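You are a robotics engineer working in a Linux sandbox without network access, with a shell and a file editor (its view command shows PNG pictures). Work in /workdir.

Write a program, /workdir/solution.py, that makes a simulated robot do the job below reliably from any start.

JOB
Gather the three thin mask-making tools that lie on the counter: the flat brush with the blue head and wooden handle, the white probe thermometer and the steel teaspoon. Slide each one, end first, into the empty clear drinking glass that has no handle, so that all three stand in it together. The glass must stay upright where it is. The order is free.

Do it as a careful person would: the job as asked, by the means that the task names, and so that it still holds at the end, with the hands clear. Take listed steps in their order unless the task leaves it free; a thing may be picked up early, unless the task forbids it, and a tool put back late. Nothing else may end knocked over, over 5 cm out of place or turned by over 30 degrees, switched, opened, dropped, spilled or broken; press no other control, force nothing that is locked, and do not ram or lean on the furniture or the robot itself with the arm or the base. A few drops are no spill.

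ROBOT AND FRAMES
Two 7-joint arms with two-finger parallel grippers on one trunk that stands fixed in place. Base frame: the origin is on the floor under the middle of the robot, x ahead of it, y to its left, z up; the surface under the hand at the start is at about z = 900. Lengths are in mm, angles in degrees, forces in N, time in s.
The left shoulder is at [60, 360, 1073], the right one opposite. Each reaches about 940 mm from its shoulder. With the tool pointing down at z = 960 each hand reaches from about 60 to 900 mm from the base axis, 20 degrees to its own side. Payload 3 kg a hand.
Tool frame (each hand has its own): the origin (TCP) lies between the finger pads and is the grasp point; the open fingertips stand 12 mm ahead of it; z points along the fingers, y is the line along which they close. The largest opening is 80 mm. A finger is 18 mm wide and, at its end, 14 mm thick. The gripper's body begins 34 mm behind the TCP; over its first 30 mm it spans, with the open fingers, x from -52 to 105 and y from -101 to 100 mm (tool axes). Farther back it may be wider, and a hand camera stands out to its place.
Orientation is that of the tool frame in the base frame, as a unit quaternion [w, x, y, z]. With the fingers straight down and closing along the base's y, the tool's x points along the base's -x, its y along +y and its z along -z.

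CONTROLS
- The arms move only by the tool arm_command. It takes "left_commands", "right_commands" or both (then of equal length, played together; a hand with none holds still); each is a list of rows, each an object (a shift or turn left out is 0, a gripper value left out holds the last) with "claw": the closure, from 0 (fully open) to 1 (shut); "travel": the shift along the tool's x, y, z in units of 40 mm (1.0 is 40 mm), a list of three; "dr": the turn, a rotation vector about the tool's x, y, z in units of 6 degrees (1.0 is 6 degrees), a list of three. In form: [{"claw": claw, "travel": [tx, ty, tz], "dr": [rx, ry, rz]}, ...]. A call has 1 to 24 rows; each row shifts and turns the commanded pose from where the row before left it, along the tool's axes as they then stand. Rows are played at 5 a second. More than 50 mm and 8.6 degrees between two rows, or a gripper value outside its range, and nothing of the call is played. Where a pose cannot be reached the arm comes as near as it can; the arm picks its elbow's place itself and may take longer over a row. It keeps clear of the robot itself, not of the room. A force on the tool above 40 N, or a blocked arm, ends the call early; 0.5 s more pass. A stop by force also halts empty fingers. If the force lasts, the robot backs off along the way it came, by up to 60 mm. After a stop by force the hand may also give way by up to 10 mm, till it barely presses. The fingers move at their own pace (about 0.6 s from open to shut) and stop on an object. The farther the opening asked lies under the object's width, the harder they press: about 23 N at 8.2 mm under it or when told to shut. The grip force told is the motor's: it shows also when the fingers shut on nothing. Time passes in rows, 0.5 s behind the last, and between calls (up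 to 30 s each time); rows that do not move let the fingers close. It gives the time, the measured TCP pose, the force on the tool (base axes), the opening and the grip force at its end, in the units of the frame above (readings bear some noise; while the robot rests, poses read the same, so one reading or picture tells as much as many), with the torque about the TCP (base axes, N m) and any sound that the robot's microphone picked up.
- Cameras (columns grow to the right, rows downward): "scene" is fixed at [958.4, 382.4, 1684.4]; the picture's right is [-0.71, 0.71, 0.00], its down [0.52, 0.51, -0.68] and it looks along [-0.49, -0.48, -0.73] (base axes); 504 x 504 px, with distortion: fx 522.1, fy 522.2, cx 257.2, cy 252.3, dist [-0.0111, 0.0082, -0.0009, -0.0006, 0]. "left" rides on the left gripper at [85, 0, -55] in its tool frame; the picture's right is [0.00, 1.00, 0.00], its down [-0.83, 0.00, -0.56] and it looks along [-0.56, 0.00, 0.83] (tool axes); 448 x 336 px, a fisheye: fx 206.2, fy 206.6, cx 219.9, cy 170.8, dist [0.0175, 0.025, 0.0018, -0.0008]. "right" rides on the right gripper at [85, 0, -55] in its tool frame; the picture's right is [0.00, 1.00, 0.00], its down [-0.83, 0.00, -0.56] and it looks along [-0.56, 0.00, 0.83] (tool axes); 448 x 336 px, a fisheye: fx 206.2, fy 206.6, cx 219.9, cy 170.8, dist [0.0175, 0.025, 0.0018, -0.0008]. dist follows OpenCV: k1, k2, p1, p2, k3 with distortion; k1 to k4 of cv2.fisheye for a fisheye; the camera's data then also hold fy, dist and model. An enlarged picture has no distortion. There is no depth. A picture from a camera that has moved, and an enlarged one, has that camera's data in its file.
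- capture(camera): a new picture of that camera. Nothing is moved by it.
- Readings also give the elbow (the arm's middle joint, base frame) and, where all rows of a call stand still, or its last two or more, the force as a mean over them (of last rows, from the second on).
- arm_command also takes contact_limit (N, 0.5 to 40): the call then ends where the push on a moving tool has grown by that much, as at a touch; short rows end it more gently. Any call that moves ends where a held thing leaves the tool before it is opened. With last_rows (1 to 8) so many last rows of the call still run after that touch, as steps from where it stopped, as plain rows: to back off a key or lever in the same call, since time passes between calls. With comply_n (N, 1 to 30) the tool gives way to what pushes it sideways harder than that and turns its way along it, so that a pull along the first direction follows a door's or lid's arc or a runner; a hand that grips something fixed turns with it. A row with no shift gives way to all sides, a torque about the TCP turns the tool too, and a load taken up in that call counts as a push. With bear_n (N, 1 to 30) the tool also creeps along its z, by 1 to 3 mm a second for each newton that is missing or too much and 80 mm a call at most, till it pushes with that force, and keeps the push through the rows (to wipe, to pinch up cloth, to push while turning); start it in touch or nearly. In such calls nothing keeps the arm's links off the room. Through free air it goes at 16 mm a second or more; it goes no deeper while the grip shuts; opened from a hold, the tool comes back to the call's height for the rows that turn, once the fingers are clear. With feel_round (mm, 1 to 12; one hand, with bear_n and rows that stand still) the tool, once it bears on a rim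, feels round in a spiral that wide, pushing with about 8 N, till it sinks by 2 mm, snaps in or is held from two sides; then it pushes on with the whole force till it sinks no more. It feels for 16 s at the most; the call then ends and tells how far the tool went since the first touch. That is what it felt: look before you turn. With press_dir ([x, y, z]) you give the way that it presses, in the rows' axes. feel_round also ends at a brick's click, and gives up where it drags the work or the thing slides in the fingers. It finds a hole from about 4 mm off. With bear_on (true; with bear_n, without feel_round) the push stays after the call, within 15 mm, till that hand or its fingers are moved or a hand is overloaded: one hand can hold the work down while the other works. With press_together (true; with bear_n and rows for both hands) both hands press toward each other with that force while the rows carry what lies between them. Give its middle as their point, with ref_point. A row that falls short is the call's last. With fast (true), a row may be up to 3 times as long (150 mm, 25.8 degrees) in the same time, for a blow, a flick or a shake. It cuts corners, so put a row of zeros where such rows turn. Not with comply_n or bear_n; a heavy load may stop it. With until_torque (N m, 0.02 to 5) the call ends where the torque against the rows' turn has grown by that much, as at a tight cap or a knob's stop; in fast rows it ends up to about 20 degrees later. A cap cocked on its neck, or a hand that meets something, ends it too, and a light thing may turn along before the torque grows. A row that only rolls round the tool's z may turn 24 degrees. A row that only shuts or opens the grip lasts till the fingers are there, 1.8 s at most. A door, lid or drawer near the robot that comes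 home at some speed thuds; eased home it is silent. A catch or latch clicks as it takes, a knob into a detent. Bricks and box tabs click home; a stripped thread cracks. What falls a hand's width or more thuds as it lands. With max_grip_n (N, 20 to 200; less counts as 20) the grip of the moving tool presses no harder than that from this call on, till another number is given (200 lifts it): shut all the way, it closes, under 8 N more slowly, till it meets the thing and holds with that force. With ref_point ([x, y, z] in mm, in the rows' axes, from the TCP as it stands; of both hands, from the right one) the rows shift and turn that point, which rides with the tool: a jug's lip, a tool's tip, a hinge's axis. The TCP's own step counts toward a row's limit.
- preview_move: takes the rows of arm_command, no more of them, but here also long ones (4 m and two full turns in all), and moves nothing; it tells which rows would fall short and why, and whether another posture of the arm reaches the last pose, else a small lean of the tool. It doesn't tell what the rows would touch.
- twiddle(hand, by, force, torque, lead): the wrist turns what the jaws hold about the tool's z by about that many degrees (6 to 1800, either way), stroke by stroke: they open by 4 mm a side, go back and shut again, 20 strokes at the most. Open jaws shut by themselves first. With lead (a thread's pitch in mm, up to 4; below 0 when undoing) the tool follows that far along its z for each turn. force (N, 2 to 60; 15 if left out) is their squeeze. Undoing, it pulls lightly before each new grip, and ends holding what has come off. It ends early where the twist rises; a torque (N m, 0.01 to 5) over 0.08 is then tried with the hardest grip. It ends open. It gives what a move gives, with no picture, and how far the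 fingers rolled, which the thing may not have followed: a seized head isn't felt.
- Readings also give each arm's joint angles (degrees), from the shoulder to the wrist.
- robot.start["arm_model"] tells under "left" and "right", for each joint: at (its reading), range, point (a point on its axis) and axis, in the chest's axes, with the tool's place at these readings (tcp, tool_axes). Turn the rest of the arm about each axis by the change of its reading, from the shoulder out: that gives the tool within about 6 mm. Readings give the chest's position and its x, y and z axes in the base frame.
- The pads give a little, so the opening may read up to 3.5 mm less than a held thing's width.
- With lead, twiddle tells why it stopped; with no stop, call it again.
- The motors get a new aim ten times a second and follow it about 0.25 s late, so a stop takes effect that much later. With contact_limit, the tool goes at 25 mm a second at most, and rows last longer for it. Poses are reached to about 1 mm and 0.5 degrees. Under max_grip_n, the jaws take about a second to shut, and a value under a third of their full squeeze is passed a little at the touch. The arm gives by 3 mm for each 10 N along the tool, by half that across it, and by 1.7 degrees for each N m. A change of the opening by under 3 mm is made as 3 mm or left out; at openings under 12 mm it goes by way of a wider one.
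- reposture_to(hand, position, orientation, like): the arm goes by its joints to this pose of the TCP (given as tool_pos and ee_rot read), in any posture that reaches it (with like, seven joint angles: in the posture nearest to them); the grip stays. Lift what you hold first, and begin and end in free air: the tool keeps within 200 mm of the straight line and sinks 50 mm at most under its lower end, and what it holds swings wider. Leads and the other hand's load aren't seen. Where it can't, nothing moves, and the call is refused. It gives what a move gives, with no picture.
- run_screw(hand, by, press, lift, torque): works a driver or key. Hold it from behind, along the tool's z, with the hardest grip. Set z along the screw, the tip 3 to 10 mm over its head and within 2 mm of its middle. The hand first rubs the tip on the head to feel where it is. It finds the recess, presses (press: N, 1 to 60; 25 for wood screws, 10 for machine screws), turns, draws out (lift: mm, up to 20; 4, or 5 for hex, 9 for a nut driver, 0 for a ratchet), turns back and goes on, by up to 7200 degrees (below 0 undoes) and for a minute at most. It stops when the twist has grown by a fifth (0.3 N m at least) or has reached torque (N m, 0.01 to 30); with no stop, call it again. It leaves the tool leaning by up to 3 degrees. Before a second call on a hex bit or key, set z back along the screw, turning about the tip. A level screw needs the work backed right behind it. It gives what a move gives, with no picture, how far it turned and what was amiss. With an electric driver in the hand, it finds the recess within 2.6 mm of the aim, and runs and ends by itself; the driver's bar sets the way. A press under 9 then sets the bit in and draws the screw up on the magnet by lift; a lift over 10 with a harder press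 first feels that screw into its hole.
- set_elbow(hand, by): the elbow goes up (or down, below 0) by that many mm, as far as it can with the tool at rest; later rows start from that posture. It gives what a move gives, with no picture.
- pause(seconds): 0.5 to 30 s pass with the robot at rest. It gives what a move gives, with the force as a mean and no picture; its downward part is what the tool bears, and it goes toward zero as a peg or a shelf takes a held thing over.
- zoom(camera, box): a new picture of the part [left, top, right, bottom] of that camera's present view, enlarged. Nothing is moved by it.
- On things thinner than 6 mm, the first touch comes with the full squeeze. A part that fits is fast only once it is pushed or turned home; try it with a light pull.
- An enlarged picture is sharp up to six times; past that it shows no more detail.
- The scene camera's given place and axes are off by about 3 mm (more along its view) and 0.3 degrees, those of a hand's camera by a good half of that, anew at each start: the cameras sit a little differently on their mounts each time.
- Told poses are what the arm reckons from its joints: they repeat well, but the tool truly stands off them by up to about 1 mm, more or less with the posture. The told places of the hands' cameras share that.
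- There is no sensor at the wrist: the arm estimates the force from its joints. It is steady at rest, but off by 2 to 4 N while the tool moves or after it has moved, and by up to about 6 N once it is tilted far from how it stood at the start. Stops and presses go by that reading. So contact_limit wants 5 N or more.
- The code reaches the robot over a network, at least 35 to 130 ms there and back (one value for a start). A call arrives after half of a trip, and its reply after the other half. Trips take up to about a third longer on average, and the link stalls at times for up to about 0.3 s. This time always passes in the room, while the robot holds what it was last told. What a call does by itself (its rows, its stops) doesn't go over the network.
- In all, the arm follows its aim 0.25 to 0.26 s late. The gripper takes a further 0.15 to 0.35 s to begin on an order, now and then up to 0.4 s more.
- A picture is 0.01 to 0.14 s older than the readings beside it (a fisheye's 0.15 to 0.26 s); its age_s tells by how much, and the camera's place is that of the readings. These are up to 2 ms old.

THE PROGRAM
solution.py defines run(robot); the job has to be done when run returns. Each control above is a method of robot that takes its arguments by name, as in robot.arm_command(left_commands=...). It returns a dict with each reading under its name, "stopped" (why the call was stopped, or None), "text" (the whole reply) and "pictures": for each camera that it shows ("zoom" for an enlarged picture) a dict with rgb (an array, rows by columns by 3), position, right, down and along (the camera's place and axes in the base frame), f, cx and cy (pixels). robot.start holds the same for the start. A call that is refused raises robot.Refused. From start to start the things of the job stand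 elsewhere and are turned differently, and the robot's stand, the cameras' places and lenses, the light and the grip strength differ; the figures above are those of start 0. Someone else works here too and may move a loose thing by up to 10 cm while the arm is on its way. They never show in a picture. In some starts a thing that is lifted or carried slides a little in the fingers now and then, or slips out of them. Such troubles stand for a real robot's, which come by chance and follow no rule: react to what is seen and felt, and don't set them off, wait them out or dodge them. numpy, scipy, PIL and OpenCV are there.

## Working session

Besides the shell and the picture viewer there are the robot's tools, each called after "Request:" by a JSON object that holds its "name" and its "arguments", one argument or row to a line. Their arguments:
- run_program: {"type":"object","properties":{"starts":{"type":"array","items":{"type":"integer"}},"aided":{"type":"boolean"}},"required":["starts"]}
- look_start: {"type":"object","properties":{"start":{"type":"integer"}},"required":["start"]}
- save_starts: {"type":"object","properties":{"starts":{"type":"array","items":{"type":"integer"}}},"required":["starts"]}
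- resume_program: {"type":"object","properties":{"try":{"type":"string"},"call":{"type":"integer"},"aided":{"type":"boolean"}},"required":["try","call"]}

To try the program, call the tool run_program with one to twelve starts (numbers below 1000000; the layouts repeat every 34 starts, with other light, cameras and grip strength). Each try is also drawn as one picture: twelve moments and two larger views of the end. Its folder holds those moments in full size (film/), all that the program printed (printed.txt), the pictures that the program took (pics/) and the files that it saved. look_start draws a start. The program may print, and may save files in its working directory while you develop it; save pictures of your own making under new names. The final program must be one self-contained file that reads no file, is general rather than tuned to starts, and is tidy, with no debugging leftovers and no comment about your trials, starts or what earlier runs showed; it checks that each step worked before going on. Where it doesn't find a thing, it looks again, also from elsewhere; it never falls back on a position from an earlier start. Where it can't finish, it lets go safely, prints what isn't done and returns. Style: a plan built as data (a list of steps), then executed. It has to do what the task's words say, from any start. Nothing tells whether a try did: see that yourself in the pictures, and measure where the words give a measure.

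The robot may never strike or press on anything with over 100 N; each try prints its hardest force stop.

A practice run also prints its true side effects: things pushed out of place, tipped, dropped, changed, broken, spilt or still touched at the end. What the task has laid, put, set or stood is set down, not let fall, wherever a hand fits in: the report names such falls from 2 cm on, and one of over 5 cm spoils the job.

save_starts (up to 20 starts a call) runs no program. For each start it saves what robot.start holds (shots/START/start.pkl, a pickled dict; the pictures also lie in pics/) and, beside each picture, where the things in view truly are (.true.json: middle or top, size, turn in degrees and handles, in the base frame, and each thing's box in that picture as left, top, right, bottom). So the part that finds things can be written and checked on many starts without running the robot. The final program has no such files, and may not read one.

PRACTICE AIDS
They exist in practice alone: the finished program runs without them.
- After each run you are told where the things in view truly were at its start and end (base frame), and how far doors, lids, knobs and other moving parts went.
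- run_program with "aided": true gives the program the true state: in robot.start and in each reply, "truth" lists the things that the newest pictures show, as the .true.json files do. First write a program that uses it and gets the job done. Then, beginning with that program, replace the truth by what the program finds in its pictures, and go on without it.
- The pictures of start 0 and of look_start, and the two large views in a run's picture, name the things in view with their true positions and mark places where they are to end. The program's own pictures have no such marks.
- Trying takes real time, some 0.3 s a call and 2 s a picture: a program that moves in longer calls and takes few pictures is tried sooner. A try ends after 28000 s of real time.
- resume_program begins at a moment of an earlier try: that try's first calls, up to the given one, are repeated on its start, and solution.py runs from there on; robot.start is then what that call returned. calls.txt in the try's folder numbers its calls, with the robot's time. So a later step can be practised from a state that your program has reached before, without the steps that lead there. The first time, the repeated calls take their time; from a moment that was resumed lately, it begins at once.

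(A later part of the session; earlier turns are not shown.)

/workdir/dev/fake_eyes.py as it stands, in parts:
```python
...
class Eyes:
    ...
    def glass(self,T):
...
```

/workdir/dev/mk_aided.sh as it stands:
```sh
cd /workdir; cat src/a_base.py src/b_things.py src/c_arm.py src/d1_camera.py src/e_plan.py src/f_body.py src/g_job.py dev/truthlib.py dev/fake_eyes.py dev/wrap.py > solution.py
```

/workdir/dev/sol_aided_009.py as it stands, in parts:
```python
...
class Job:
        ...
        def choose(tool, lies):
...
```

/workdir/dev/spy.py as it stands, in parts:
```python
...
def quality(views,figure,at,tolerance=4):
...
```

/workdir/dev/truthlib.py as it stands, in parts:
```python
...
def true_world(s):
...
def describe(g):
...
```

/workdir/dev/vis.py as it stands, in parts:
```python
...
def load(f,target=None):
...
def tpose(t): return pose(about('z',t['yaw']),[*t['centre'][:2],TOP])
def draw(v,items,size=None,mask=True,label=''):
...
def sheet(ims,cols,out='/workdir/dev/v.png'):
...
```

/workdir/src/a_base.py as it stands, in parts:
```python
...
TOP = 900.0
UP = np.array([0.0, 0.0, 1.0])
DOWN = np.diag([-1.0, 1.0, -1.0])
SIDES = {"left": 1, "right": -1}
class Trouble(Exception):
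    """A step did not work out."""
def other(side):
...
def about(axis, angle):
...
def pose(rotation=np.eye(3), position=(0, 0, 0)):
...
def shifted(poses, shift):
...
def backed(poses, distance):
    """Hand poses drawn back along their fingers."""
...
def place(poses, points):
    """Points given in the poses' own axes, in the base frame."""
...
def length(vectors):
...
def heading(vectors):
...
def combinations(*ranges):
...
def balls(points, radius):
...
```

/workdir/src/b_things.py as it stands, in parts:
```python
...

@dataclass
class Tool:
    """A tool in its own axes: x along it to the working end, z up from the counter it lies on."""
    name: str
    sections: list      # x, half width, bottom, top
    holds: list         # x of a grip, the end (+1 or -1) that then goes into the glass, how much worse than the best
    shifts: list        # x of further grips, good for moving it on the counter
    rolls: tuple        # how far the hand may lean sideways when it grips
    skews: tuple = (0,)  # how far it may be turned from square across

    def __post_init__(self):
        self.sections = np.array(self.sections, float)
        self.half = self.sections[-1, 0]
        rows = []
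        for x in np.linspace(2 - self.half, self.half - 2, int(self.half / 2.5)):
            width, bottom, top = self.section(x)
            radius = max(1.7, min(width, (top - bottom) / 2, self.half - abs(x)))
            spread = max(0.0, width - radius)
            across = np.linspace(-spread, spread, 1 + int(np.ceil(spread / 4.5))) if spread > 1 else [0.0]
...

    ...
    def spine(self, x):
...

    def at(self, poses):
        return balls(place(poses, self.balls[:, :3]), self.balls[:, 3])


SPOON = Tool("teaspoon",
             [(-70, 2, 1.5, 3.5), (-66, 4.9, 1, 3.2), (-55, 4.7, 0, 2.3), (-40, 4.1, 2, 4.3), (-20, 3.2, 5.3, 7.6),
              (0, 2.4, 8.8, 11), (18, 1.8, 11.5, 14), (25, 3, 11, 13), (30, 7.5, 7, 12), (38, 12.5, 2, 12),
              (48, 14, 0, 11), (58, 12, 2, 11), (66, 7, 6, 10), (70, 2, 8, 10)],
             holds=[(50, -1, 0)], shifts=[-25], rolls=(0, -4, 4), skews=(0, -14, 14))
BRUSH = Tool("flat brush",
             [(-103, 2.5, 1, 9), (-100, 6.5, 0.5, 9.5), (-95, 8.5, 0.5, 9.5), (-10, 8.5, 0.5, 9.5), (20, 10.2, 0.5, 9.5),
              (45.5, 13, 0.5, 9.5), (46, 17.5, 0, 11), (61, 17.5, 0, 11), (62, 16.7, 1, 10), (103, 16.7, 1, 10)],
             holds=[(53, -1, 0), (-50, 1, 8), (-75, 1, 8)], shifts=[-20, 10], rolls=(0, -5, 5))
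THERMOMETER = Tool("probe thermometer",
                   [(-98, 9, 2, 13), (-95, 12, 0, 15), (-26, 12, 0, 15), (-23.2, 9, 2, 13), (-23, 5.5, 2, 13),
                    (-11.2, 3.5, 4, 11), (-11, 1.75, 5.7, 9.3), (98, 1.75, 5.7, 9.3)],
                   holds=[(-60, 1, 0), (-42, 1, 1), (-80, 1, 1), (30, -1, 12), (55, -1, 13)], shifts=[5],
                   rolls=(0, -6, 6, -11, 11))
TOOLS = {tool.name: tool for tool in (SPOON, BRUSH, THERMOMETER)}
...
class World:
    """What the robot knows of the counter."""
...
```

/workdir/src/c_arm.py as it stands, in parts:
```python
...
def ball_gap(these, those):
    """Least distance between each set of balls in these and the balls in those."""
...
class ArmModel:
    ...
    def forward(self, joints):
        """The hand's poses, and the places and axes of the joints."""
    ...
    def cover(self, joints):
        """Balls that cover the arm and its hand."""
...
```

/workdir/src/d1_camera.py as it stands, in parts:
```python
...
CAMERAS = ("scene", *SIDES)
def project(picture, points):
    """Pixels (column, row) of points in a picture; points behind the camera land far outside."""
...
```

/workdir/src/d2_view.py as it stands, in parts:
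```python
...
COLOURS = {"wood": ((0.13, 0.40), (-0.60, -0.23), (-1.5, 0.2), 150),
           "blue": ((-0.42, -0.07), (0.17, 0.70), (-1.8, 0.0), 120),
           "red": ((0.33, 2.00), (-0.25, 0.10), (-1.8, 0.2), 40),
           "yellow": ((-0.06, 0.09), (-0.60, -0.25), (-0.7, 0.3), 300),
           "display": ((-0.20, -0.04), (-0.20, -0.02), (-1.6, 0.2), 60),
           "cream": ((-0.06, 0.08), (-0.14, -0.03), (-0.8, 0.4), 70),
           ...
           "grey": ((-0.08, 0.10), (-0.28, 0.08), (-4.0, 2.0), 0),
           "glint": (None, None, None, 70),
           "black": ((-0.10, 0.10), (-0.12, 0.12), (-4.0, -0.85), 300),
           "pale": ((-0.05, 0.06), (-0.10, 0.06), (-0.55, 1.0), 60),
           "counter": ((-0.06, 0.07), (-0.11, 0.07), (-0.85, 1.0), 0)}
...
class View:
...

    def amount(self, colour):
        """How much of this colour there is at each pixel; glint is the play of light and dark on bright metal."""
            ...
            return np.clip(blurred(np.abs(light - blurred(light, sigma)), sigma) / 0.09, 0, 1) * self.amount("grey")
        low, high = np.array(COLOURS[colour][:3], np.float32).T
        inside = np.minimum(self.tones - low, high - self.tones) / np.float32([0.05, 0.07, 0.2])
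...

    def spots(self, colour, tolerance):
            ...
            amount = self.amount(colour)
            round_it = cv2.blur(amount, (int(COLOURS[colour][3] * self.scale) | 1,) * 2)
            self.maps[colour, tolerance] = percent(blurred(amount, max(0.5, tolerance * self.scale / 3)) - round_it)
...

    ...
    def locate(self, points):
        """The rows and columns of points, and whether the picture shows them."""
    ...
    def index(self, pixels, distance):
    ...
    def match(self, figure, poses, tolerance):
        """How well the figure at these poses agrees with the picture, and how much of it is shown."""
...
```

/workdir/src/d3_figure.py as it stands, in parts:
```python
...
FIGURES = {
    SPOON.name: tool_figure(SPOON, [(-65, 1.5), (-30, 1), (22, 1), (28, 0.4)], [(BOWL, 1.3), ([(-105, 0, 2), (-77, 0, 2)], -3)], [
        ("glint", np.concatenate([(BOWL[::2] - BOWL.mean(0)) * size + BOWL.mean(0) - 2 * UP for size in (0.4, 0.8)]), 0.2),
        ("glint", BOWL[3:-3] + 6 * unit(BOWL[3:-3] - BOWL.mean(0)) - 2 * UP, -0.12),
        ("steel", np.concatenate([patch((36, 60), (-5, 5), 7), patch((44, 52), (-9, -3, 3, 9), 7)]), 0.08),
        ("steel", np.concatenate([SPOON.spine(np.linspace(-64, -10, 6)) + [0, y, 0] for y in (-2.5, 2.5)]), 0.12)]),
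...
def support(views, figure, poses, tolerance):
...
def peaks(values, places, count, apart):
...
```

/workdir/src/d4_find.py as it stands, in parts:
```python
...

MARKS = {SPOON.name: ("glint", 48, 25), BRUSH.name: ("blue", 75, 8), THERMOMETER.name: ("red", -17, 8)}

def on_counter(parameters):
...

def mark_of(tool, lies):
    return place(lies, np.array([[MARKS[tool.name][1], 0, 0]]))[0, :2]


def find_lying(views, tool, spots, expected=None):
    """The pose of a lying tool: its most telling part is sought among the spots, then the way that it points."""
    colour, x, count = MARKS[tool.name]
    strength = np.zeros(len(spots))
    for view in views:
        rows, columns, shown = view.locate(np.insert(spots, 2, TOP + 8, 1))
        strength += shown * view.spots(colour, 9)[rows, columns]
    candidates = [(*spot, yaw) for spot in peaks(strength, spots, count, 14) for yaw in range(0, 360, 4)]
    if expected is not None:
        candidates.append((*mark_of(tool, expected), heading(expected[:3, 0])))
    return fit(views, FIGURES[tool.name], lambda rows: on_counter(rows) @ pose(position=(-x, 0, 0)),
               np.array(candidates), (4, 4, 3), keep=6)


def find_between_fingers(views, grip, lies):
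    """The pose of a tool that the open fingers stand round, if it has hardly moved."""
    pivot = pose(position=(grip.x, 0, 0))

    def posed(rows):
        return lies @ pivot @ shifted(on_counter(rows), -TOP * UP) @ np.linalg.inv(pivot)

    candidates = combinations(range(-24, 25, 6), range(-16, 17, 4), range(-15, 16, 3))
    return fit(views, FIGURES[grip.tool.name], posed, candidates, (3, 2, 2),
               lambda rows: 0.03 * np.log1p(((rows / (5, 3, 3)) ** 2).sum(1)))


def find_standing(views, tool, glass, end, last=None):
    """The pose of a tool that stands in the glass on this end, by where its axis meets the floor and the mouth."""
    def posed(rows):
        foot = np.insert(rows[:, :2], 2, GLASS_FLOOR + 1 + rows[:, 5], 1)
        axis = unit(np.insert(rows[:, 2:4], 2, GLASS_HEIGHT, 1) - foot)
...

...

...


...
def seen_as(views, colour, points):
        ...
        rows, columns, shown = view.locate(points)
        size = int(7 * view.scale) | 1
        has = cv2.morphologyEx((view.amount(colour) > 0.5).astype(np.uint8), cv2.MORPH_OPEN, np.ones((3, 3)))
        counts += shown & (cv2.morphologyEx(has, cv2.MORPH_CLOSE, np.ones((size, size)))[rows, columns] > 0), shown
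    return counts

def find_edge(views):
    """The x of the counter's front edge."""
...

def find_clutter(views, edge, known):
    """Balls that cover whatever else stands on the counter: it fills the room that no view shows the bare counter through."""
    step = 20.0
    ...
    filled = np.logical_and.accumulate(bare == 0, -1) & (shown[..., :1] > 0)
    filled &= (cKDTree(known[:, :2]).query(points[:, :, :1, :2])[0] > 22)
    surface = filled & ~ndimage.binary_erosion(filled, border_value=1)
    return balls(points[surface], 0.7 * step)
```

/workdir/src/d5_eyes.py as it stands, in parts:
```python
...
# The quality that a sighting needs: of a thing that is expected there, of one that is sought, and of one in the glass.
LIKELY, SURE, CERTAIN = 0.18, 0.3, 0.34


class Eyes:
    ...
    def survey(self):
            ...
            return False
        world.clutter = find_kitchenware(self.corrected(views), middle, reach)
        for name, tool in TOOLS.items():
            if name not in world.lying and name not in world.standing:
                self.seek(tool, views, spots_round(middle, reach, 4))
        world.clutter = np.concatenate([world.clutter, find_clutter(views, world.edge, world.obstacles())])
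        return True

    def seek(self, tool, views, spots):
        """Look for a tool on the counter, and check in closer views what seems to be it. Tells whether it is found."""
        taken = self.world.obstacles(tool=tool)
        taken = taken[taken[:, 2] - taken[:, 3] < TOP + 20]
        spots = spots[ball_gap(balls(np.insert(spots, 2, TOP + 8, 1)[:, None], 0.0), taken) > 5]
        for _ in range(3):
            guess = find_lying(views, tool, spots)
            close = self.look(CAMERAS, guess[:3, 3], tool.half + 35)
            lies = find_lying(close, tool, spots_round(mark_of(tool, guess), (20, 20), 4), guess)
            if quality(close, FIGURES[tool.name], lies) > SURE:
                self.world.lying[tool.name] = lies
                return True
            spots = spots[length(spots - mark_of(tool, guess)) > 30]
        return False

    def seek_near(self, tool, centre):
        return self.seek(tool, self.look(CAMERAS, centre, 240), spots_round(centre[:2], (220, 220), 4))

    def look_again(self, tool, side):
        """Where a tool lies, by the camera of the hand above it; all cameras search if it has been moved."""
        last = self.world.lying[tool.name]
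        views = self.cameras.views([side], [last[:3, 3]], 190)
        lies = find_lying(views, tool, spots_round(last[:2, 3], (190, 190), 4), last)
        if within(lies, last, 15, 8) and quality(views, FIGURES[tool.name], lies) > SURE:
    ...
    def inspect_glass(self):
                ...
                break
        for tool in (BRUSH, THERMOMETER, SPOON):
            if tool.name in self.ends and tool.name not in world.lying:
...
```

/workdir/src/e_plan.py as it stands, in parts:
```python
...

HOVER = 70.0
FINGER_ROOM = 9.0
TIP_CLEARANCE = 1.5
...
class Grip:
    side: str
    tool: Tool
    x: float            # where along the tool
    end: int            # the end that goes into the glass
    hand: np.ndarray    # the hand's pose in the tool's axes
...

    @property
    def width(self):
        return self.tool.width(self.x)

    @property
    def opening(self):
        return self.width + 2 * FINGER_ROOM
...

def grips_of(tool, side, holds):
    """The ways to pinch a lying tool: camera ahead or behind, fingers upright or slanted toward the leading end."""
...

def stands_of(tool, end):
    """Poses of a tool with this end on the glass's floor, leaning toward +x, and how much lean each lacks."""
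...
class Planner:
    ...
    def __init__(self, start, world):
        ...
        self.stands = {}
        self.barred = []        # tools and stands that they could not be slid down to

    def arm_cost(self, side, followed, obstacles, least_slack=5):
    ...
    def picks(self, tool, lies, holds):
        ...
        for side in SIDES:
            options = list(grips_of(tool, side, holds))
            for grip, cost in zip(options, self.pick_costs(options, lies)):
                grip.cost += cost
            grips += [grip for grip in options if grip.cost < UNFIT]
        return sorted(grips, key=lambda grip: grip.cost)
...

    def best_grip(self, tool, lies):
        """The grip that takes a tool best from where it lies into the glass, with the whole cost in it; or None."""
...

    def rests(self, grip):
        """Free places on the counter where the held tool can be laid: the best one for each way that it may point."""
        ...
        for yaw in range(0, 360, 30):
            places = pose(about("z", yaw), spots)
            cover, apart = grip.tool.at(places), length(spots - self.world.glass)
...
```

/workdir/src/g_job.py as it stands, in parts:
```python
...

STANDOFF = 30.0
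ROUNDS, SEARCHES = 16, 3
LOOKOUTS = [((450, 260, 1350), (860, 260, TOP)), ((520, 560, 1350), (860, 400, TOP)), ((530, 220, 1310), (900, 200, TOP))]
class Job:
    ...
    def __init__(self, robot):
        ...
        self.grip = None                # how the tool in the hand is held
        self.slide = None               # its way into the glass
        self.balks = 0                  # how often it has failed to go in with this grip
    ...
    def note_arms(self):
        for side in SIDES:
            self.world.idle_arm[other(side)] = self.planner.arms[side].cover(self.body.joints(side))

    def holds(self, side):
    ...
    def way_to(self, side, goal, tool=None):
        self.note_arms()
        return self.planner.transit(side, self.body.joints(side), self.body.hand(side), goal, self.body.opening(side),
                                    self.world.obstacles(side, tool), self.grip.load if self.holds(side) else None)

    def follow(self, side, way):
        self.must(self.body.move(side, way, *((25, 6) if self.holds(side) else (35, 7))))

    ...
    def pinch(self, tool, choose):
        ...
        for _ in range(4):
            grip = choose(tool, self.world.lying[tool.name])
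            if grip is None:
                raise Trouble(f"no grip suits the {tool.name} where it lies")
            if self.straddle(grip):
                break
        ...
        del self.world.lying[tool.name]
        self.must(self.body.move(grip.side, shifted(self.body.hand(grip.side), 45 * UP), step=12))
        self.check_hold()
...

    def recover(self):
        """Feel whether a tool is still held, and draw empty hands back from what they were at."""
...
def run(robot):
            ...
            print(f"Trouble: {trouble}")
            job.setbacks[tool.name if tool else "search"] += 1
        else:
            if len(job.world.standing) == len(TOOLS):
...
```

```bash
cd /workdir; python3 - <<'E'
p='src/b_things.py'; s=open(p).read()
a=s.index("@dataclass\nclass Tool:"); b=s.index("    def __post_init__")
s=s[:a]+'''@dataclass
class Attitude:
    """A way for a tool to lie, and how it can be pinched then."""
    holds: list         # x of a grip, the end (+1 or -1) that then goes into the glass, how much worse than the best
    shifts: list        # x of further grips, good for moving it on the counter
    rolls: tuple        # how far the hand may lean sideways when it grips
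    skews: tuple = (0,)  # how far it may be turned from square across
    lie: np.ndarray = field(default_factory=pose)   # the tool's pose in axes that lie flat on the counter


@dataclass
class Tool:
    """A tool in its own axes: x along it to the working end, z up from the counter when it lies face up."""
    name: str
    sections: list      # x, half width, bottom, top
    attitudes: list

'''+s[b:]
s=s.replace('''    def at(self, poses):''','''    def attitude(self, lies):
        return max(self.attitudes, key=lambda attitude: attitude.lie[2, :3] @ lies[2, :3])

    def at(self, poses):''')
s=s.replace('''             holds=[(50, -1, 0)], shifts=[-25], rolls=(0, -4, 4), skews=(0, -14, 14))''','''             [Attitude([(50, -1, 0)], [-25], rolls=(0, -4, 4), skews=(0, -14, 14)),
              Attitude([(-45, 1, 0), (-57, 1, 3)], [-25], rolls=(0, -4, 4),
                       lie=pose(about("y", 4.4) @ about("x", 180), (0, 0, 15.4)))])''')
s=s.replace('''             holds=[(53, -1, 0), (-50, 1, 8), (-75, 1, 8)], shifts=[-20, 10], rolls=(0, -5, 5))''','''             [Attitude([(53, -1, 0), (-50, 1, 8), (-75, 1, 8)], [-20, 10], rolls=(0, -5, 5))])''')
s=s.replace('''                   holds=[(-60, 1, 0), (-42, 1, 1), (-80, 1, 1), (30, -1, 12), (55, -1, 13)], shifts=[5],
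                   rolls=(0, -6, 6, -11, 11))''','''                   [Attitude([(-60, 1, 0), (-42, 1, 1), (-80, 1, 1), (30, -1, 12), (55, -1, 13)], [5, 80],
                             rolls=(0, -6, 6, -11, 11))])''')
open(p,'w').write(s)

p='src/e_plan.py'; s=open(p).read()
s=s.replace('''    tool: Tool
    x: float ''','''    tool: Tool
    attitude: Attitude  # how the tool lay
    x: float ''')
s=s.replace('''    @property
    def width(self):''','''    @property
    def kind(self):
        return self.tool.name, self.side, self.x

    @property
    def width(self):''')
a=s.index("def grips_of("); b=s.index("def stands_of(")
s=s[:a]+'''def grips_of(tool, attitude, side, holds):
    """The ways to pinch a lying tool: camera ahead or behind, fingers upright or slanted toward the leading end."""
    slants = [(1, slant) for slant in (-12, 0, 10, 20, 30)] + [(-1, slant) for slant in (-12, 0, 10, 20)]
    for (x, end, cost), (camera, slant), roll, skew in product(holds, slants, attitude.rolls, attitude.skews):
        rotation = about("z", skew) @ about("x", roll) @ about("y", -end * slant) @ about("z", 180 * (camera * end > 0)) @ DOWN
        tips = np.array(list(product((-9, 9), np.array([-1, 1]) * (tool.width(x) / 2 + FINGER_ROOM + 14), [12])))
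        height = TIP_CLEARANCE - (tips @ rotation.T)[:, 2].min()
        middle = place(attitude.lie, tool.spine(np.array([x])))[0]
        hand = pose(rotation, middle + rotation[:, 2] * (height - middle[2]) / rotation[2, 2])
        yield Grip(side, tool, attitude, x, end, np.linalg.inv(attitude.lie) @ hand,
                   cost + abs(slant) / 12 + abs(roll) / 2 + abs(skew) / 2)


'''+s[b:]
s=s.replace('''        self.barred = []        # tools and stands that they could not be slid down to
''','''        self.joints = {}            # side: the arm's joint angles as they stand
        self.barred = []            # tools and stands that they could not be slid down to
        self.failures = Counter()   # kind of grip: how often it has come to nothing
''')
s=s.replace('''            options = list(grips_of(tool, side, holds))
            for grip, cost in zip(options, self.pick_costs(options, lies)):
                grip.cost += cost
''','''            options = list(grips_of(tool, tool.attitude(lies), side, holds))
            for grip, cost in zip(options, self.pick_costs(options, lies)):
                grip.cost += cost + 3 * self.failures[grip.kind] + max(0, -SIDES[side] * lies[1, 3] - 100) / 40
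''')
a=s.index("    def best_grip("); b=s.index("    def rests(")
s=s[:a]+'''    def has_way(self, grip, lies, slides=()):
        """Whether the hand can get to the tool from where it is, and from there to one of these slides, if any are given."""
        arm, joints = self.arms[grip.side], self.joints[grip.side]
        obstacles, hand = self.world.obstacles(grip.side, grip.tool), lies @ grip.hand
        way = self.transit(grip.side, joints, arm.forward(joints)[0], backed(hand, HOVER), grip.opening, obstacles)
        if way is None or not slides:
            return way is not None
        lifted = shifted(hand, LIFT * UP)
        joints = arm.follow(joints, np.concatenate([way, [lifted]])[None])[0][0, -1]
        return any(self.transit(grip.side, joints, lifted, shifted(slide[0] @ grip.hand, STANDOFF * UP), grip.width,
                                obstacles, grip.load) is not None for slide in slides)

    def best_grip(self, tool, lies):
        """The grip that takes a tool best from where it lies into the glass, with the whole cost in it; or None."""
        grips, options = self.picks(tool, lies, tool.attitude(lies).holds), []
        slides = {end: self.slides(tool, end) for end in {grip.end for grip in grips}}
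        for grip in varied(grips, 32):
            insertions = self.insertions(grip, slides[grip.end])
            if insertions:
                grip.cost += insertions[0][0]
                options.append((grip, [slide for _, slide in insertions[:12:4]]))
        options.sort(key=lambda option: option[0].cost)
        return next((grip for grip, ways in options[:12] if self.has_way(grip, lies, ways)), None)

    def shifting_grip(self, tool, lies):
        """The best grip for moving a tool to another place on the counter, or None."""
        attitude = tool.attitude(lies)
        holds = attitude.holds + [(x, end, 6 + abs(x) / 10) for x in attitude.shifts for end in (1, -1)]
        grips = varied(self.picks(tool, lies, holds), 12)
        return next((grip for grip in grips if self.has_way(grip, lies) and self.rests(grip)), None)

'''+s[b:]
s=s.replace('''def stands_of(''','''def varied(grips, count):
    """The best of these grips, where each counts for less the more of its sort come before it."""
    before, ranks = Counter(), []
    for grip in grips:
        sort = grip.side, grip.end, grip.hand[0, 0] > 0
        ranks.append(grip.cost + 0.4 * before[sort])
        before[sort] += 1
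    return [grips[i] for i in np.argsort(ranks)[:count]]


def stands_of(''',1)
s=s.replace('''places = pose(about("z", yaw), spots)''','''places = pose(about("z", yaw), spots) @ grip.attitude.lie''')
s=s.replace("HOVER = 70.0\n","HOVER, LIFT, STANDOFF = 70.0, 45.0, 30.0\n")
open(p,'w').write(s)

p='src/g_job.py'; s=open(p).read()
s=s.replace("STANDOFF = 30.0\n","")
s=s.replace('''            self.world.idle_arm[other(side)] = self.planner.arms[side].cover(self.body.joints(side))
''','''            self.planner.joints[side] = self.body.joints(side)
            self.world.idle_arm[other(side)] = self.planner.arms[side].cover(self.body.joints(side))
''')
s=s.replace("self.body.hand(grip.side), 45 * UP)","self.body.hand(grip.side), LIFT * UP)")
s=s.replace('''            grip = choose(tool, self.world.lying[tool.name])
            if grip is None:
                raise Trouble(f"no grip suits the {tool.name} where it lies")
''','''            self.note_arms()
            grip = choose(tool, self.world.lying[tool.name])
            if grip is None:
                raise Trouble(f"no grip suits the {tool.name} where it lies")
            self.tried = grip.kind
''')
s=s.replace('''        self.slide = None ''','''        self.tried = None               # the kind of grip that was tried last
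        self.slide = None ''')
s=s.replace('''            job.setbacks[tool.name if tool else "search"] += 1
''','''            job.note_setback(tool)
''')
s=s.replace('''    def recover(self):''','''    def note_setback(self, tool):
        self.setbacks[tool.name if tool else "search"] += 1
        self.planner.failures[self.tried] += 1
        self.tried = self.grip and self.grip.kind

    def recover(self):''')
open(p,'w').write(s)

p='src/d4_find.py'; s=open(p).read()
a=s.index("def mark_of("); b=s.index("def find_standing(")
s=s[:a]+'''def mark_of(tool, lies):
    return place(lies, np.array([[MARKS[tool.name][1], 0, 0]]))[0, :2]


def find_lying(views, tool, attitude, spots, expected=None):
    """The pose of a lying tool: its most telling part is sought among the spots, then the way that it points."""
    colour, x, count = MARKS[tool.name]
    strength, sightings = np.zeros((2, len(spots)))
    for view in views:
        rows, columns, shown = view.locate(np.insert(spots, 2, TOP + 8, 1))
        strength += shown * view.spots(colour, 9)[rows, columns]
        sightings += shown
    marks = peaks(strength / (1 + sightings), spots, count, 14)
    candidates = [(*spot, yaw) for spot in marks for yaw in range(0, 360, 4)]
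    if expected is not None:
        candidates.append((*mark_of(tool, expected), heading(expected[:3, 0])))
    return fit(views, FIGURES[tool.name], lambda rows: on_counter(rows) @ shifted(attitude.lie, (-x, 0, 0)),
               np.array(candidates), (4, 4, 3), keep=6)


def find_between_fingers(views, grip, lies):
    """The pose of a tool that the open fingers stand round, if it has hardly moved."""
    pivot = pose(position=(grip.x, 0, 0))
    level = lies @ np.linalg.inv(grip.attitude.lie)

    def posed(rows):
        return level @ pivot @ shifted(on_counter(rows), -TOP * UP) @ np.linalg.inv(pivot) @ grip.attitude.lie

    candidates = combinations(range(-24, 25, 6), range(-16, 17, 4), range(-15, 16, 3))
    return fit(views, FIGURES[grip.tool.name], posed, candidates, (3, 2, 2),
               lambda rows: 0.03 * np.log1p(((rows / (5, 3, 3)) ** 2).sum(1)))


'''+s[b:]
s=s.replace("def find_clutter(views, edge, known):","def find_clutter(views, edge):")
s=s.replace('''    filled &= (cKDTree(known[:, :2]).query(points[:, :, :1, :2])[0] > 22)
''','')
s=s.replace("Balls that cover whatever else stands","Balls that cover whatever stands")
s=s.replace('''def find_edge(''','''def apart(rows, others, distance):
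    """Those rows that lie farther than this from all the others, seen from above."""
    return rows[cKDTree(others[:, :2]).query(rows[:, :2])[0] > distance]


def find_edge(''')
open(p,'w').write(s)

p='src/d5_eyes.py'; s=open(p).read()
a=s.index("        world.clutter = find_kitchenware"); b=s.index("    def seek_near(")
s=s[:a]+'''        world.clutter = find_kitchenware(self.corrected(views), middle, reach)
        bulk = find_clutter(views, world.edge)
        spots = apart(spots_round(middle, reach, 4), apart(bulk[bulk[:, 2] > TOP + 40], world.obstacles(), 22), 20)
        for tool in PLAINEST_FIRST:
            if tool.name not in world.lying and tool.name not in world.standing:
                self.seek(tool, views, spots)
        world.clutter = np.concatenate([world.clutter, apart(bulk, world.obstacles(), 22)])
        return True

    def seek(self, tool, views, spots):
        """Look for a tool on the counter, and check in closer views what seems to be it. Tells whether it is found."""
        def best_of(views, spots, expected=None):
            found = np.array([find_lying(views, tool, attitude, spots, expected) for attitude in tool.attitudes])
            return found[support(views, FIGURES[tool.name], found, 4).argmax()]

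        taken = self.world.obstacles(tool=tool)
        taken = taken[taken[:, 2] - taken[:, 3] < TOP + 20]
        spots = spots[spots[:, 0] > self.world.edge - 5]
        spots = spots[ball_gap(balls(np.insert(spots, 2, TOP + 8, 1)[:, None], 0.0), taken) > 2]
        for _ in range(3):
            guess = best_of(views, spots)
            close = self.look(CAMERAS, guess[:3, 3], tool.half + 35)
            lies = best_of(close, spots_round(mark_of(tool, guess), (20, 20), 4), guess)
            if quality(close, FIGURES[tool.name], lies) > SURE:
                self.world.lying[tool.name] = lies
                return True
            spots = spots[length(spots - mark_of(tool, guess)) > 30]
        return False

'''+s[b:]
s=s.replace("lies = find_lying(views, tool, spots_round(last[:2, 3], (190, 190), 4), last)","lies = find_lying(views, tool, tool.attitude(last), spots_round(last[:2, 3], (190, 190), 4), last)")
s=s.replace("for tool in (BRUSH, THERMOMETER, SPOON):","for tool in PLAINEST_FIRST:")
s=s.replace('''CERTAIN = 0.18, 0.3, 0.34
''','''CERTAIN = 0.18, 0.3, 0.34
PLAINEST_FIRST = (BRUSH, THERMOMETER, SPOON)
''')
open(p,'w').write(s)
E
cat > dev/t17.py <<'E'
# spoon search in survey logs, with the logged close views
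from vis import *
np.set_printoptions(precision=0,suppress=True,linewidth=200)
def cen(P,t): return place(P,np.array([[0,0,t['size'][2]/2]]))[0]
fs=sorted(glob.glob('/workdir/runs/01[3-9]_start*/log00_survey.pkl'))+[f'/workdir/runs/016_start49/log{n}_survey.pkl' for n in (18,20,34,36,41)]
for f in fs[int(sys.argv[1])::2]:
    d=load(f); A=d['V']; V=A[:9]; T=d['truth']; t=T['teaspoon']; w=true_world(d['s']); w.glass=np.array([*T['tumbler']['centre'][:2],TOP]); E=Eyes(None,w); E.place_glass(V,w.glass[:2],(18,18))
    e=find_edge(V); bulk=find_clutter(V,e); spots=apart(spots_round((e+250,0),(260,620),4),bulk[bulk[:,2]>TOP+40],20); spots=spots[spots[:,0]>e-5]
    taken=w.obstacles(tool=SPOON); spots=spots[ball_gap(balls(np.insert(spots, 2, TOP + 8, 1)[:, None], 0.0), taken) > 2]
    F=FIGURES['teaspoon']; out=f[14:-11]+f" tilt {t['tilt']}"
    close=[v for v in A[9:] if length(project(v.picture,np.array(t['centre']))-v.picture['cx'])<90 and v.scale>1.6][:3]
    for att in SPOON.attitudes:
        P=find_lying(V,SPOON,att,spots); out+=f" | e{length(cen(P,t)-t['centre']):.0f} q{quality(V,F,P):.2f} s{support(V,F,P[None],4)[0]:.2f}"
        if close: P=find_lying(close,SPOON,att,spots_round(mark_of(SPOON,tpose(t)),(20,20),4)); out+=f" close e{length(cen(P,t)-t['centre']):.0f} q{quality(close,F,P):.2f}"
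    P=find_lying(V,SPOON,SPOON.attitudes[0],spots[length(spots-mark_of(SPOON,tpose(t)))>90]); out+=f" | ghost s{support(V,F,P[None],4)[0]:.2f} {P[:2,3]}"
    print(out,flush=True)
E
cd dev; export OMP_NUM_THREADS=1 OPENBLAS_NUM_THREADS=1; (python3 t17.py 0 > o1.txt 2>&1 &  python3 t17.py 1 > o2.txt 2>&1; wait); cat o1.txt o2.txt | sort
```

```text
013_start10/log00 tilt 0 | e3 q0.38 s1.12 | e7 q0.29 s0.71 | ghost s0.35 [874. 536.]
013_start11/log00 tilt 0 | e281 q0.27 s0.34 | e285 q0.28 s0.39 | ghost s0.34 [837. 471.]
013_start13/log00 tilt 0 | e2 q0.35 s0.98 | e373 q0.31 s0.33 | ghost s0.30 [515. 304.]
013_start14/log00 tilt 0 | e4 q0.34 s0.96 | e5 q0.29 s0.67 | ghost s0.39 [595. 348.]
013_start16/log00 tilt 0 | e1 q0.40 s1.14 | e9 q0.25 s0.42 | ghost s0.36 [886. 585.]
013_start28/log00 tilt 0 | e1 q0.41 s1.39 | e12 q0.31 s0.83 | ghost s0.42 [887. 475.]
013_start7/log00 tilt 0 | e2 q0.32 s0.70 | e276 q0.28 s0.40 | ghost s0.24 [833. 586.]
013_start8/log00 tilt 0 | e3 q0.37 s1.11 | e10 q0.24 s0.44 | ghost s0.34 [832. 531.]
014_start39/log00 tilt 0 | e1 q0.50 s1.60 close e0 q0.62 | e7 q0.34 s0.91 close e2 q0.57 | ghost s0.42 [904. 474.]
015_start34/log00 tilt 0 | e2 q0.38 s1.08 | e4 q0.26 s0.51 | ghost s0.40 [993. -62.]
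015_start35/log00 tilt 0 | e6 q0.36 s0.67 | e10 q0.27 s0.40 | ghost s0.27 [835. 585.]
015_start36/log00 tilt 0 | e0 q0.32 s0.67 | e4 q0.28 s0.53 | ghost s0.38 [836. 466.]
015_start37/log00 tilt 0 | e1 q0.49 s1.98 close e3 q0.58 | e11 q0.34 s1.09 close e5 q0.51 | ghost s0.51 [607.  39.]
015_start38/log00 tilt 0 | e2 q0.44 s1.29 close e2 q0.54 | e3 q0.27 s0.54 close e5 q0.49 | ghost s0.34 [859. 509.]
015_start40/log00 tilt 0 | e3 q0.44 s0.94 | e3 q0.31 s0.55 | ghost s0.29 [860. 464.]
015_start41/log00 tilt 0 | e4 q0.38 s1.13 | e276 q0.31 s0.31 | ghost s0.31 [858. 521.]
015_start42/log00 tilt 0 | e4 q0.40 s1.25 | e5 q0.26 s0.54 | ghost s0.37 [627. 335.]
016_start44/log00 tilt 0 | e4 q0.42 s1.38 close e3 q0.53 | e6 q0.26 s0.58 close e10 q0.48 | ghost s0.42 [712. 255.]
016_start46/log00 tilt 0 | e2 q0.47 s1.28 | e9 q0.31 s0.62 | ghost s0.41 [858. 457.]
016_start47/log00 tilt 0 | e1 q0.38 s1.14 | e3 q0.27 s0.60 | ghost s0.30 [514. 305.]
016_start48/log00 tilt 0 | e2 q0.33 s0.70 | e5 q0.31 s0.63 | ghost s0.41 [998. -64.]
016_start49/log00 tilt 0 | e3 q0.39 s1.17 | e414 q0.35 s0.49 | ghost s0.41 [903. 480.]
016_start49/log18 tilt 176 | e2 q0.27 s0.70 | e5 q0.41 s1.46 | ghost s0.65 [ 710. -352.]
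016_start49/log20 tilt 176 | e19 q0.30 s1.02 | e5 q0.37 s1.60 | ghost s0.69 [849. 142.]
016_start49/log34 tilt 176 | e7 q0.28 s0.77 | e3 q0.44 s1.67 | ghost s0.44 [904. 476.]
016_start49/log36 tilt 176 | e17 q0.28 s0.94 | e4 q0.35 s1.46 | ghost s0.72 [849. 142.]
016_start49/log41 tilt 176 | e2 q0.28 s0.72 | e4 q0.44 s1.60 | ghost s0.43 [904. 476.]
016_start50/log00 tilt 0 | e6 q0.40 s0.93 | e6 q0.29 s0.53 | ghost s0.44 [1046.  -22.]
```

```bash
cd /workdir/dev; cat > t18.py <<'E'
from vis import *
np.set_printoptions(precision=2,suppress=True,linewidth=200)
d=load('/workdir/runs/013_start11/log00_survey.pkl'); V=d['V']; t=d['truth']['teaspoon']; print(t['centre'],t['yaw']); w=true_world(11); E=Eyes(None,w); E.place_glass(V,w.glass[:2],(18,18))
e=find_edge(V); bulk=find_clutter(V,e); m=mark_of(SPOON,tpose(t)); print(e,m,np.sort(length(bulk[bulk[:,2]>TOP+40][:,:2]-m))[:3])
print([v.camera[0]+'%.2f/%.2f'%tuple(np.ravel(v.match(FIGURES['teaspoon'],tpose(t)[None],4))) for v in V])
spots=apart(spots_round((e+250,0),(260,620),4),bulk[bulk[:,2]>TOP+40],20); spots=spots[spots[:,0]>e-5]
strength, sightings = np.zeros((2, len(spots)))
for view in V:
    rows, columns, shown = view.locate(np.insert(spots, 2, TOP + 8, 1)); strength += shown * view.spots('glint', 9)[rows, columns]; sightings += shown
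pk=np.array(peaks(strength/(1+sightings),spots,80,14)); print(np.nonzero(length(pk-m)<15)); print(pk[:30].astype(int).tolist())
sheet([draw(v,[],400) for v in V if v.match(FIGURES['teaspoon'],tpose(t)[None],4)[1]>0.3],4)
E
python3 t18.py
```

```text
[715.0, 217.0, 907.0] 52.0
536.0 [744.55 254.82] [ 84.01  94.07 102.54]
['s0.00/0.00', 's0.33/1.00', 's0.36/1.00', 'l0.07/0.11', 'l0.35/1.00', 'l0.22/0.60', 'r0.21/1.00', 'r0.00/0.00', 'r0.00/0.00']
(array([42]),)
[[930, 216], [918, 240], [926, 180], [802, 156], [930, 200], [830, 480], [886, 264], [902, 256], [918, 168], [822, 492], [862, 456], [794, 168], [822, 140], [814, 508], [806, 544], [842, 472], [870, 268], [910, 156], [754, 272], [898, 148], [534, -156], [806, 528], [534, -548], [854, 268], [566, -92], [882, 448], [590, -152], [842, 132], [678, 168], [534, 248]]
```

View /workdir/dev/v.png

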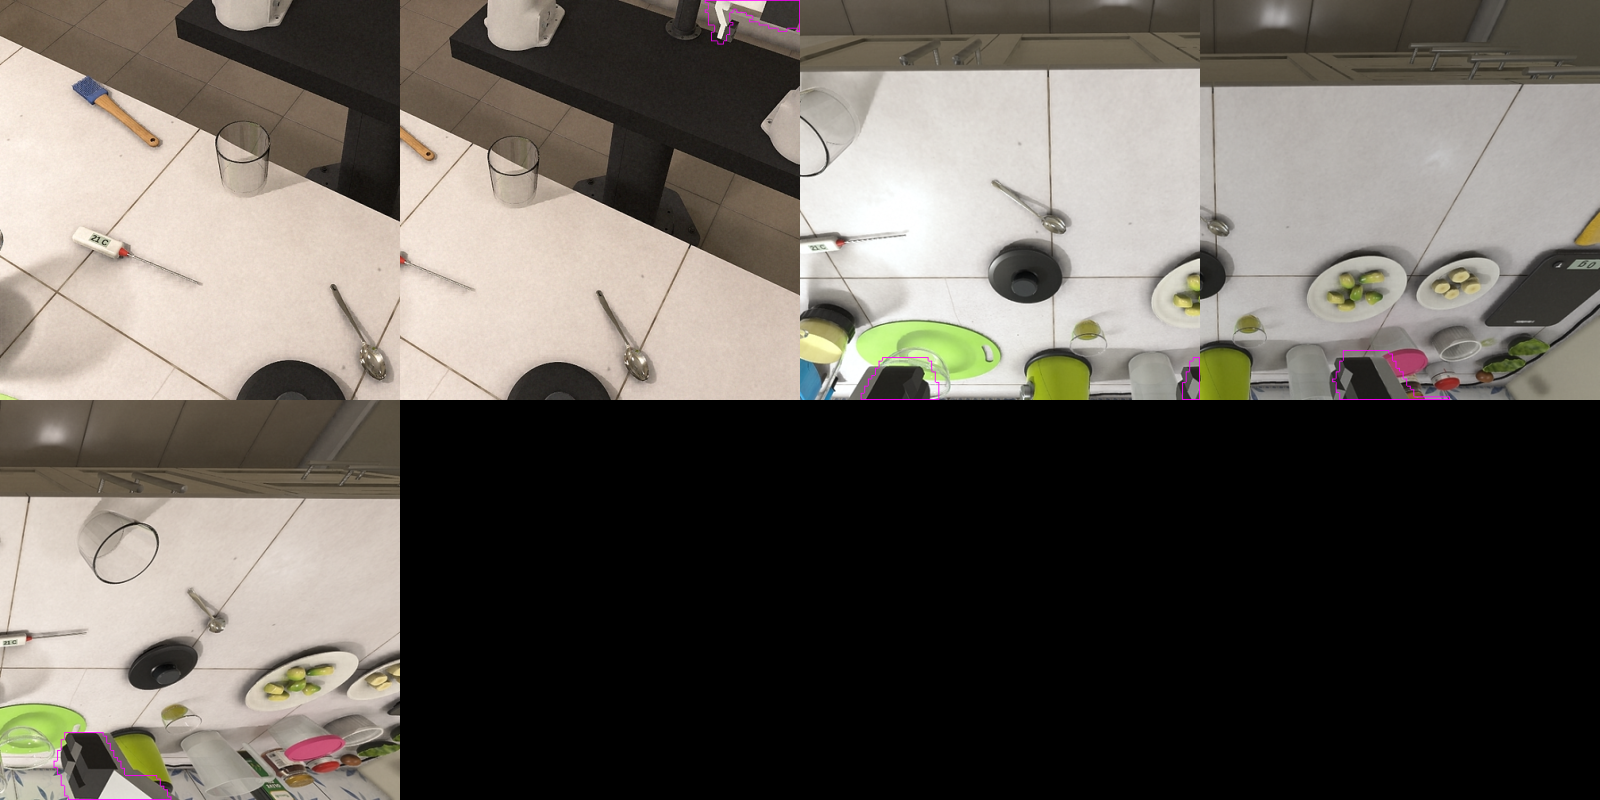

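```bash
cd /workdir; python3 - <<'E'
p='src/d2_view.py'; s=open(p).read()
s=s.replace('''           "glint": (None, None, None, 70),
''','''           "glint": (None, None, None, 70),
           "lone glint": (None, None, None, 70),
''')
s=s.replace('''        low, high = np.array(COLOURS[colour][:3], np.float32).T''','''        if colour == "lone glint":
            bare = cv2.morphologyEx(self.amount("counter"), cv2.MORPH_CLOSE, self.square(34))
            return self.amount("glint") * cv2.erode(bare, self.square(9))
        low, high = np.array(COLOURS[colour][:3], np.float32).T''')
s=s.replace('''    def amount(self, colour):''','''    def square(self, width):
        return np.ones((int(width * self.scale) | 1,) * 2, np.uint8)

    def amount(self, colour):''')
s=s.replace("round_it = cv2.blur(amount, (int(COLOURS[colour][3] * self.scale) | 1,) * 2)","round_it = cv2.blur(amount, self.square(COLOURS[colour][3]).shape)")
open(p,'w').write(s)
p='src/d4_find.py'; s=open(p).read()
s=s.replace('("glint", 48, 25)','("lone glint", 48, 25)')
s=s.replace('''        size = int(7 * view.scale) | 1
''','').replace("cv2.MORPH_CLOSE, np.ones((size, size)))","cv2.MORPH_CLOSE, view.square(7))")
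open(p,'w').write(s)
E
cat > dev/t19.py <<'E'
from vis import *
fs=sorted(glob.glob('/workdir/runs/01[3-9]_start*/log00_survey.pkl'))+[f'/workdir/runs/016_start49/log{n}_survey.pkl' for n in (18,20,34,36,41)]
for f in fs[int(sys.argv[1])::2]:
    d=load(f); V=d['V'][:9]; t=d['truth']['teaspoon']; w=true_world(d['s']); E=Eyes(None,w); E.place_glass(V,w.glass[:2],(18,18))
    e=find_edge(V); bulk=find_clutter(V,e); m=mark_of(SPOON,tpose(t)); out=f[14:-11]
    spots=apart(spots_round((e+250,0),(260,620),4),bulk[bulk[:,2]>TOP+40],20); spots=spots[spots[:,0]>e-5]
    for col in ('glint','lone glint'):
        strength, sightings = np.zeros((2, len(spots)))
        for view in V:
            rows, columns, shown = view.locate(np.insert(spots, 2, TOP + 8, 1)); strength += shown * view.spots(col, 9)[rows, columns]; sightings += shown
        pk=np.array(peaks(strength/(1+sightings),spots,80,14)); out+=' '+str(np.nonzero(length(pk-m)<15)[0][:1])
    print(out,flush=True)
E
cd dev; export OMP_NUM_THREADS=1 OPENBLAS_NUM_THREADS=1; (python3 t19.py 0 > o1.txt 2>&1 &  python3 t19.py 1 > o2.txt 2>&1; wait); cat o1.txt o2.txt | sort | cut -d' ' -f2- | tr '\n' ';'
```

```text
[21] [10];[42] [23];[46] [29];[19] [9];[12] [5];[6] [4];[13] [6];[7] [5];[8] [6];[16] [7];[56] [30];[21] [9];[25] [17];[16] [7];[6] [0];[12] [4];[45] [25];[21] [9];[15] [8];[29] [22];[28] [14];[39] [19];[2] [0];[2] [0];[0] [0];[1] [0];[3] [0];[6] [6];
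```

```bash
cd /workdir/dev; sed -i "s/for col in ('glint','lone glint'):/for col,tol in (('glint',24),('lone glint',18),('lone glint',24),('lone glint',32),('steel',24)):/; s/view.spots(col, 9)/view.spots(col, tol)/" t19.py; export OMP_NUM_THREADS=1 OPENBLAS_NUM_THREADS=1; (python3 t19.py 0 > o1.txt 2>&1 &  python3 t19.py 1 > o2.txt 2>&1; wait); cat o1.txt o2.txt | sort | cut -d' ' -f2- | tr -d '[]' | tr '\n' ';'
```

```text
0 2 0 0 1;30 18 12 3 10;79 39 47 0 0;1 9 1 0 0;1 4 2 0 15;1 3 1 0 0;0 1 0 0 0;0 3 0 0 1;0 3 0 0 0;0 3 0 0 7;14 10 9 3 17;0 6 0 0 7;3 4 2 1 0;7 4 3 1 5;0 0 0 0 26;0 2 0 0 14;19 16 9 0 6;1 3 1 0 0;0 0 0 0 0;26 24 16 0 1;3 4 1 0 1;3 12 3 2 13;0 0 0 0 3;0 0 0 0 11;0 0 0 0 2;0 0 0 0 7;0 0 0 0 2;1 2 1 1 15;
```

```bash
cd /workdir; python3 - <<'E'
p='src/d4_find.py'; s=open(p).read()
s=s.replace('''MARKS = {SPOON.name: ("lone glint", 48, 25), BRUSH.name: ("blue", 75, 8), THERMOMETER.name: ("red", -17, 8)}''','''# The most telling part of each tool: its colour, its x, its size, and how many likely spots are tried.
MARKS = {SPOON.name: ("lone glint", 48, 32, 16), BRUSH.name: ("blue", 75, 9, 8), THERMOMETER.name: ("red", -17, 9, 8)}''')
s=s.replace("colour, x, count = MARKS[tool.name]","colour, x, size, count = MARKS[tool.name]").replace("view.spots(colour, 9)[rows","view.spots(colour, size)[rows")
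open(p,'w').write(s)
E
cat > dev/t20.py <<'E'
# random drops near the glass: is there a grip?
from vis import *
import resource
np.set_printoptions(precision=0,suppress=True,linewidth=200)
rng=np.random.default_rng(int(sys.argv[1])); R=Counter()
fs=sorted(glob.glob('/workdir/runs/01[5-9]_start*/log*_inspect_glass.pkl'))
fs=[f for f in fs if int(f.split('/log')[1][:2])<20]
for i in range(int(sys.argv[2])):
    f=fs[rng.integers(len(fs))]; d=pickle.load(open(f,'rb')); s=int(f.split('start')[1].split('/')[0])%34; w=World(**d['after'])
    if not w.lying: continue
    tool=[t for t in TOOLS.values() if t.name in w.lying][0]; P=Planner(pickle.load(open(f'/workdir/shots/{s}/start.pkl','rb')),w)
    for side in SIDES: w.idle_arm[other(side)]=P.arms[side].cover(d['joints'][side]); P.joints[side]=d['joints'][side]
    low=w.obstacles(tool=tool); low=low[low[:,2]-low[:,3]<TOP+20]
    while True:
        a,r=rng.uniform(0,6.283),rng.uniform(45,170); att=tool.attitudes[rng.integers(len(tool.attitudes))]
        lies=pose(about('z',rng.uniform(0,360)),w.glass+[r*np.cos(a),r*np.sin(a),0])@att.lie
        if ball_gap(tool.at(lies)[None],low)[0]>0 and lies[0,3]>w.edge+20 and length(tool.at(lies)[:,:2]-w.glass[:2]).min()>38: break
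    w.lying[tool.name]=lies; t0=time.process_time(); g=P.best_grip(tool,lies); how='direct'
    if g is None: g=P.shifting_grip(tool,lies); how='shift' if g else 'NONE'
    R[how]+=1
    if how!='direct': print(f[14:-18],tool.name[:5],'flip' if lies[2,2]<0 else '',len(w.standing),how,lies[:2,3]-w.glass[:2],round(heading(lies[:3,0])),g and describe(g),round(time.process_time()-t0),flush=True)
    if how=='NONE': pickle.dump((s,vars(w),P.joints,tool.name),open(f'/workdir/dev/none_{sys.argv[1]}_{i}.pkl','wb'))
print(R,resource.getrusage(0).ru_maxrss//1024,'MB',time.process_time())
E
cd dev; export OMP_NUM_THREADS=1 OPENBLAS_NUM_THREADS=1; (python3 t20.py 0 70 > o1.txt 2>&1 &  python3 t20.py 1 70 > o2.txt 2>&1; wait); cat o1.txt o2.txt
```

```text
015_start36/log14 probe  2 shift [103. -63.] -97 r x=5 end=-1 cam=1 slant=30 roll=0 c=9.1 2
016_start47/log18 probe  2 NONE [168.  -3.] -113 None 1
016_start49/log04 teasp  0 shift [ -20. -109.] 112 r x=-25 end=1 cam=-1 slant=-12 roll=-4 c=15.3 1
016_start49/log01 teasp flip 0 NONE [113. -24.] 87 None 1
015_start35/log13 probe  2 NONE [111.  60.] 99 None 2
015_start40/log01 teasp flip 0 NONE [ -48. -156.] -49 None 0
015_start36/log01 teasp  0 shift [86. 34.] 176 l x=-25 end=1 cam=-1 slant=0 roll=0 c=9.1 1
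015_start41/log10 flat   1 NONE [140. -21.] 111 None 1
016_start50/log14 flat   1 shift [ 101. -118.] -176 r x=-20 end=1 cam=1 slant=-12 roll=0 c=9.5 2
016_start46/log01 teasp flip 0 shift [-72. -45.] -118 l x=-25 end=-1 cam=1 slant=26 roll=-3 c=22.0 1
015_start42/log01 teasp flip 0 shift [137.  60.] 137 l x=-25 end=-1 cam=-1 slant=6 roll=-0 c=16.4 1
015_start42/log07 flat   1 shift [143.  -5.] 175 r x=10 end=1 cam=-1 slant=-12 roll=0 c=10.4 1
016_start47/log01 teasp  0 shift [ 21. -70.] 150 r x=-25 end=1 cam=-1 slant=0 roll=-4 c=19.4 1
015_start40/log01 teasp  0 shift [  -5. -151.] 50 r x=-25 end=1 cam=-1 slant=0 roll=0 c=8.5 1
015_start40/log14 probe  2 NONE [ 56. 142.] -157 None 1
015_start38/log07 flat   1 NONE [65. 10.] -42 None 1
016_start48/log01 teasp flip 0 NONE [134.  10.] -102 None 1
015_start35/log01 teasp  0 shift [ -84. -107.] 127 r x=-25 end=1 cam=-1 slant=10 roll=-4 c=12.2 2
016_start44/log01 teasp flip 0 NONE [   6. -131.] -31 None 1
Counter({'direct': 50, 'shift': 10, 'NONE': 9}) 155 MB 382.185789172
016_start49/log04 teasp  0 NONE [126.   6.] -59 None 0
016_start49/log01 teasp flip 0 NONE [ 77. -60.] 9 None 1
016_start49/log14 teasp  0 NONE [41. 85.] 2 None 1
016_start46/log15 probe  2 shift [-51.  28.] -132 l x=80 end=-1 cam=-1 slant=10 roll=0 c=14.8 3
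015_start40/log08 flat   1 NONE [ 83. -92.] -68 None 1
015_start38/log01 teasp  0 shift [  11. -132.] 46 r x=-25 end=1 cam=-1 slant=0 roll=0 c=8.5 2
016_start48/log01 teasp flip 0 NONE [ -40. -100.] 176 None 1
016_start46/log19 probe  2 shift [  5. -90.] -129 l x=5 end=-1 cam=-1 slant=20 roll=0 c=8.9 4
016_start47/log12 flat   1 NONE [  3. -48.] 161 None 1
016_start44/log01 teasp flip 0 NONE [  88. -105.] -143 None 0
016_start49/log14 teasp flip 0 NONE [62. 90.] -102 None 0
016_start47/log18 probe  2 shift [112.  79.] -126 l x=-60 end=1 cam=-1 slant=0 roll=11 c=12.8 3
016_start44/log01 teasp  0 shift [-114.  -45.] 90 r x=-25 end=-1 cam=1 slant=-12 roll=0 c=9.6 1
015_start40/log14 probe  2 NONE [109. 128.] 1 None 2
015_start38/log01 teasp  0 NONE [117.  45.] 17 None 1
015_start35/log01 teasp flip 0 NONE [  52. -140.] -134 None 0
016_start46/log13 probe  2 shift [-93.  36.] -132 l x=55 end=-1 cam=-1 slant=-0 roll=0 c=13.0 8
016_start50/log03 teasp  0 shift [-32. -63.] 127 r x=-25 end=1 cam=-1 slant=20 roll=0 c=13.2 2
016_start50/log03 teasp flip 0 NONE [ -54. -139.] -20 None 1
Counter({'direct': 47, 'NONE': 12, 'shift': 7}) 152 MB 380.522013005
```

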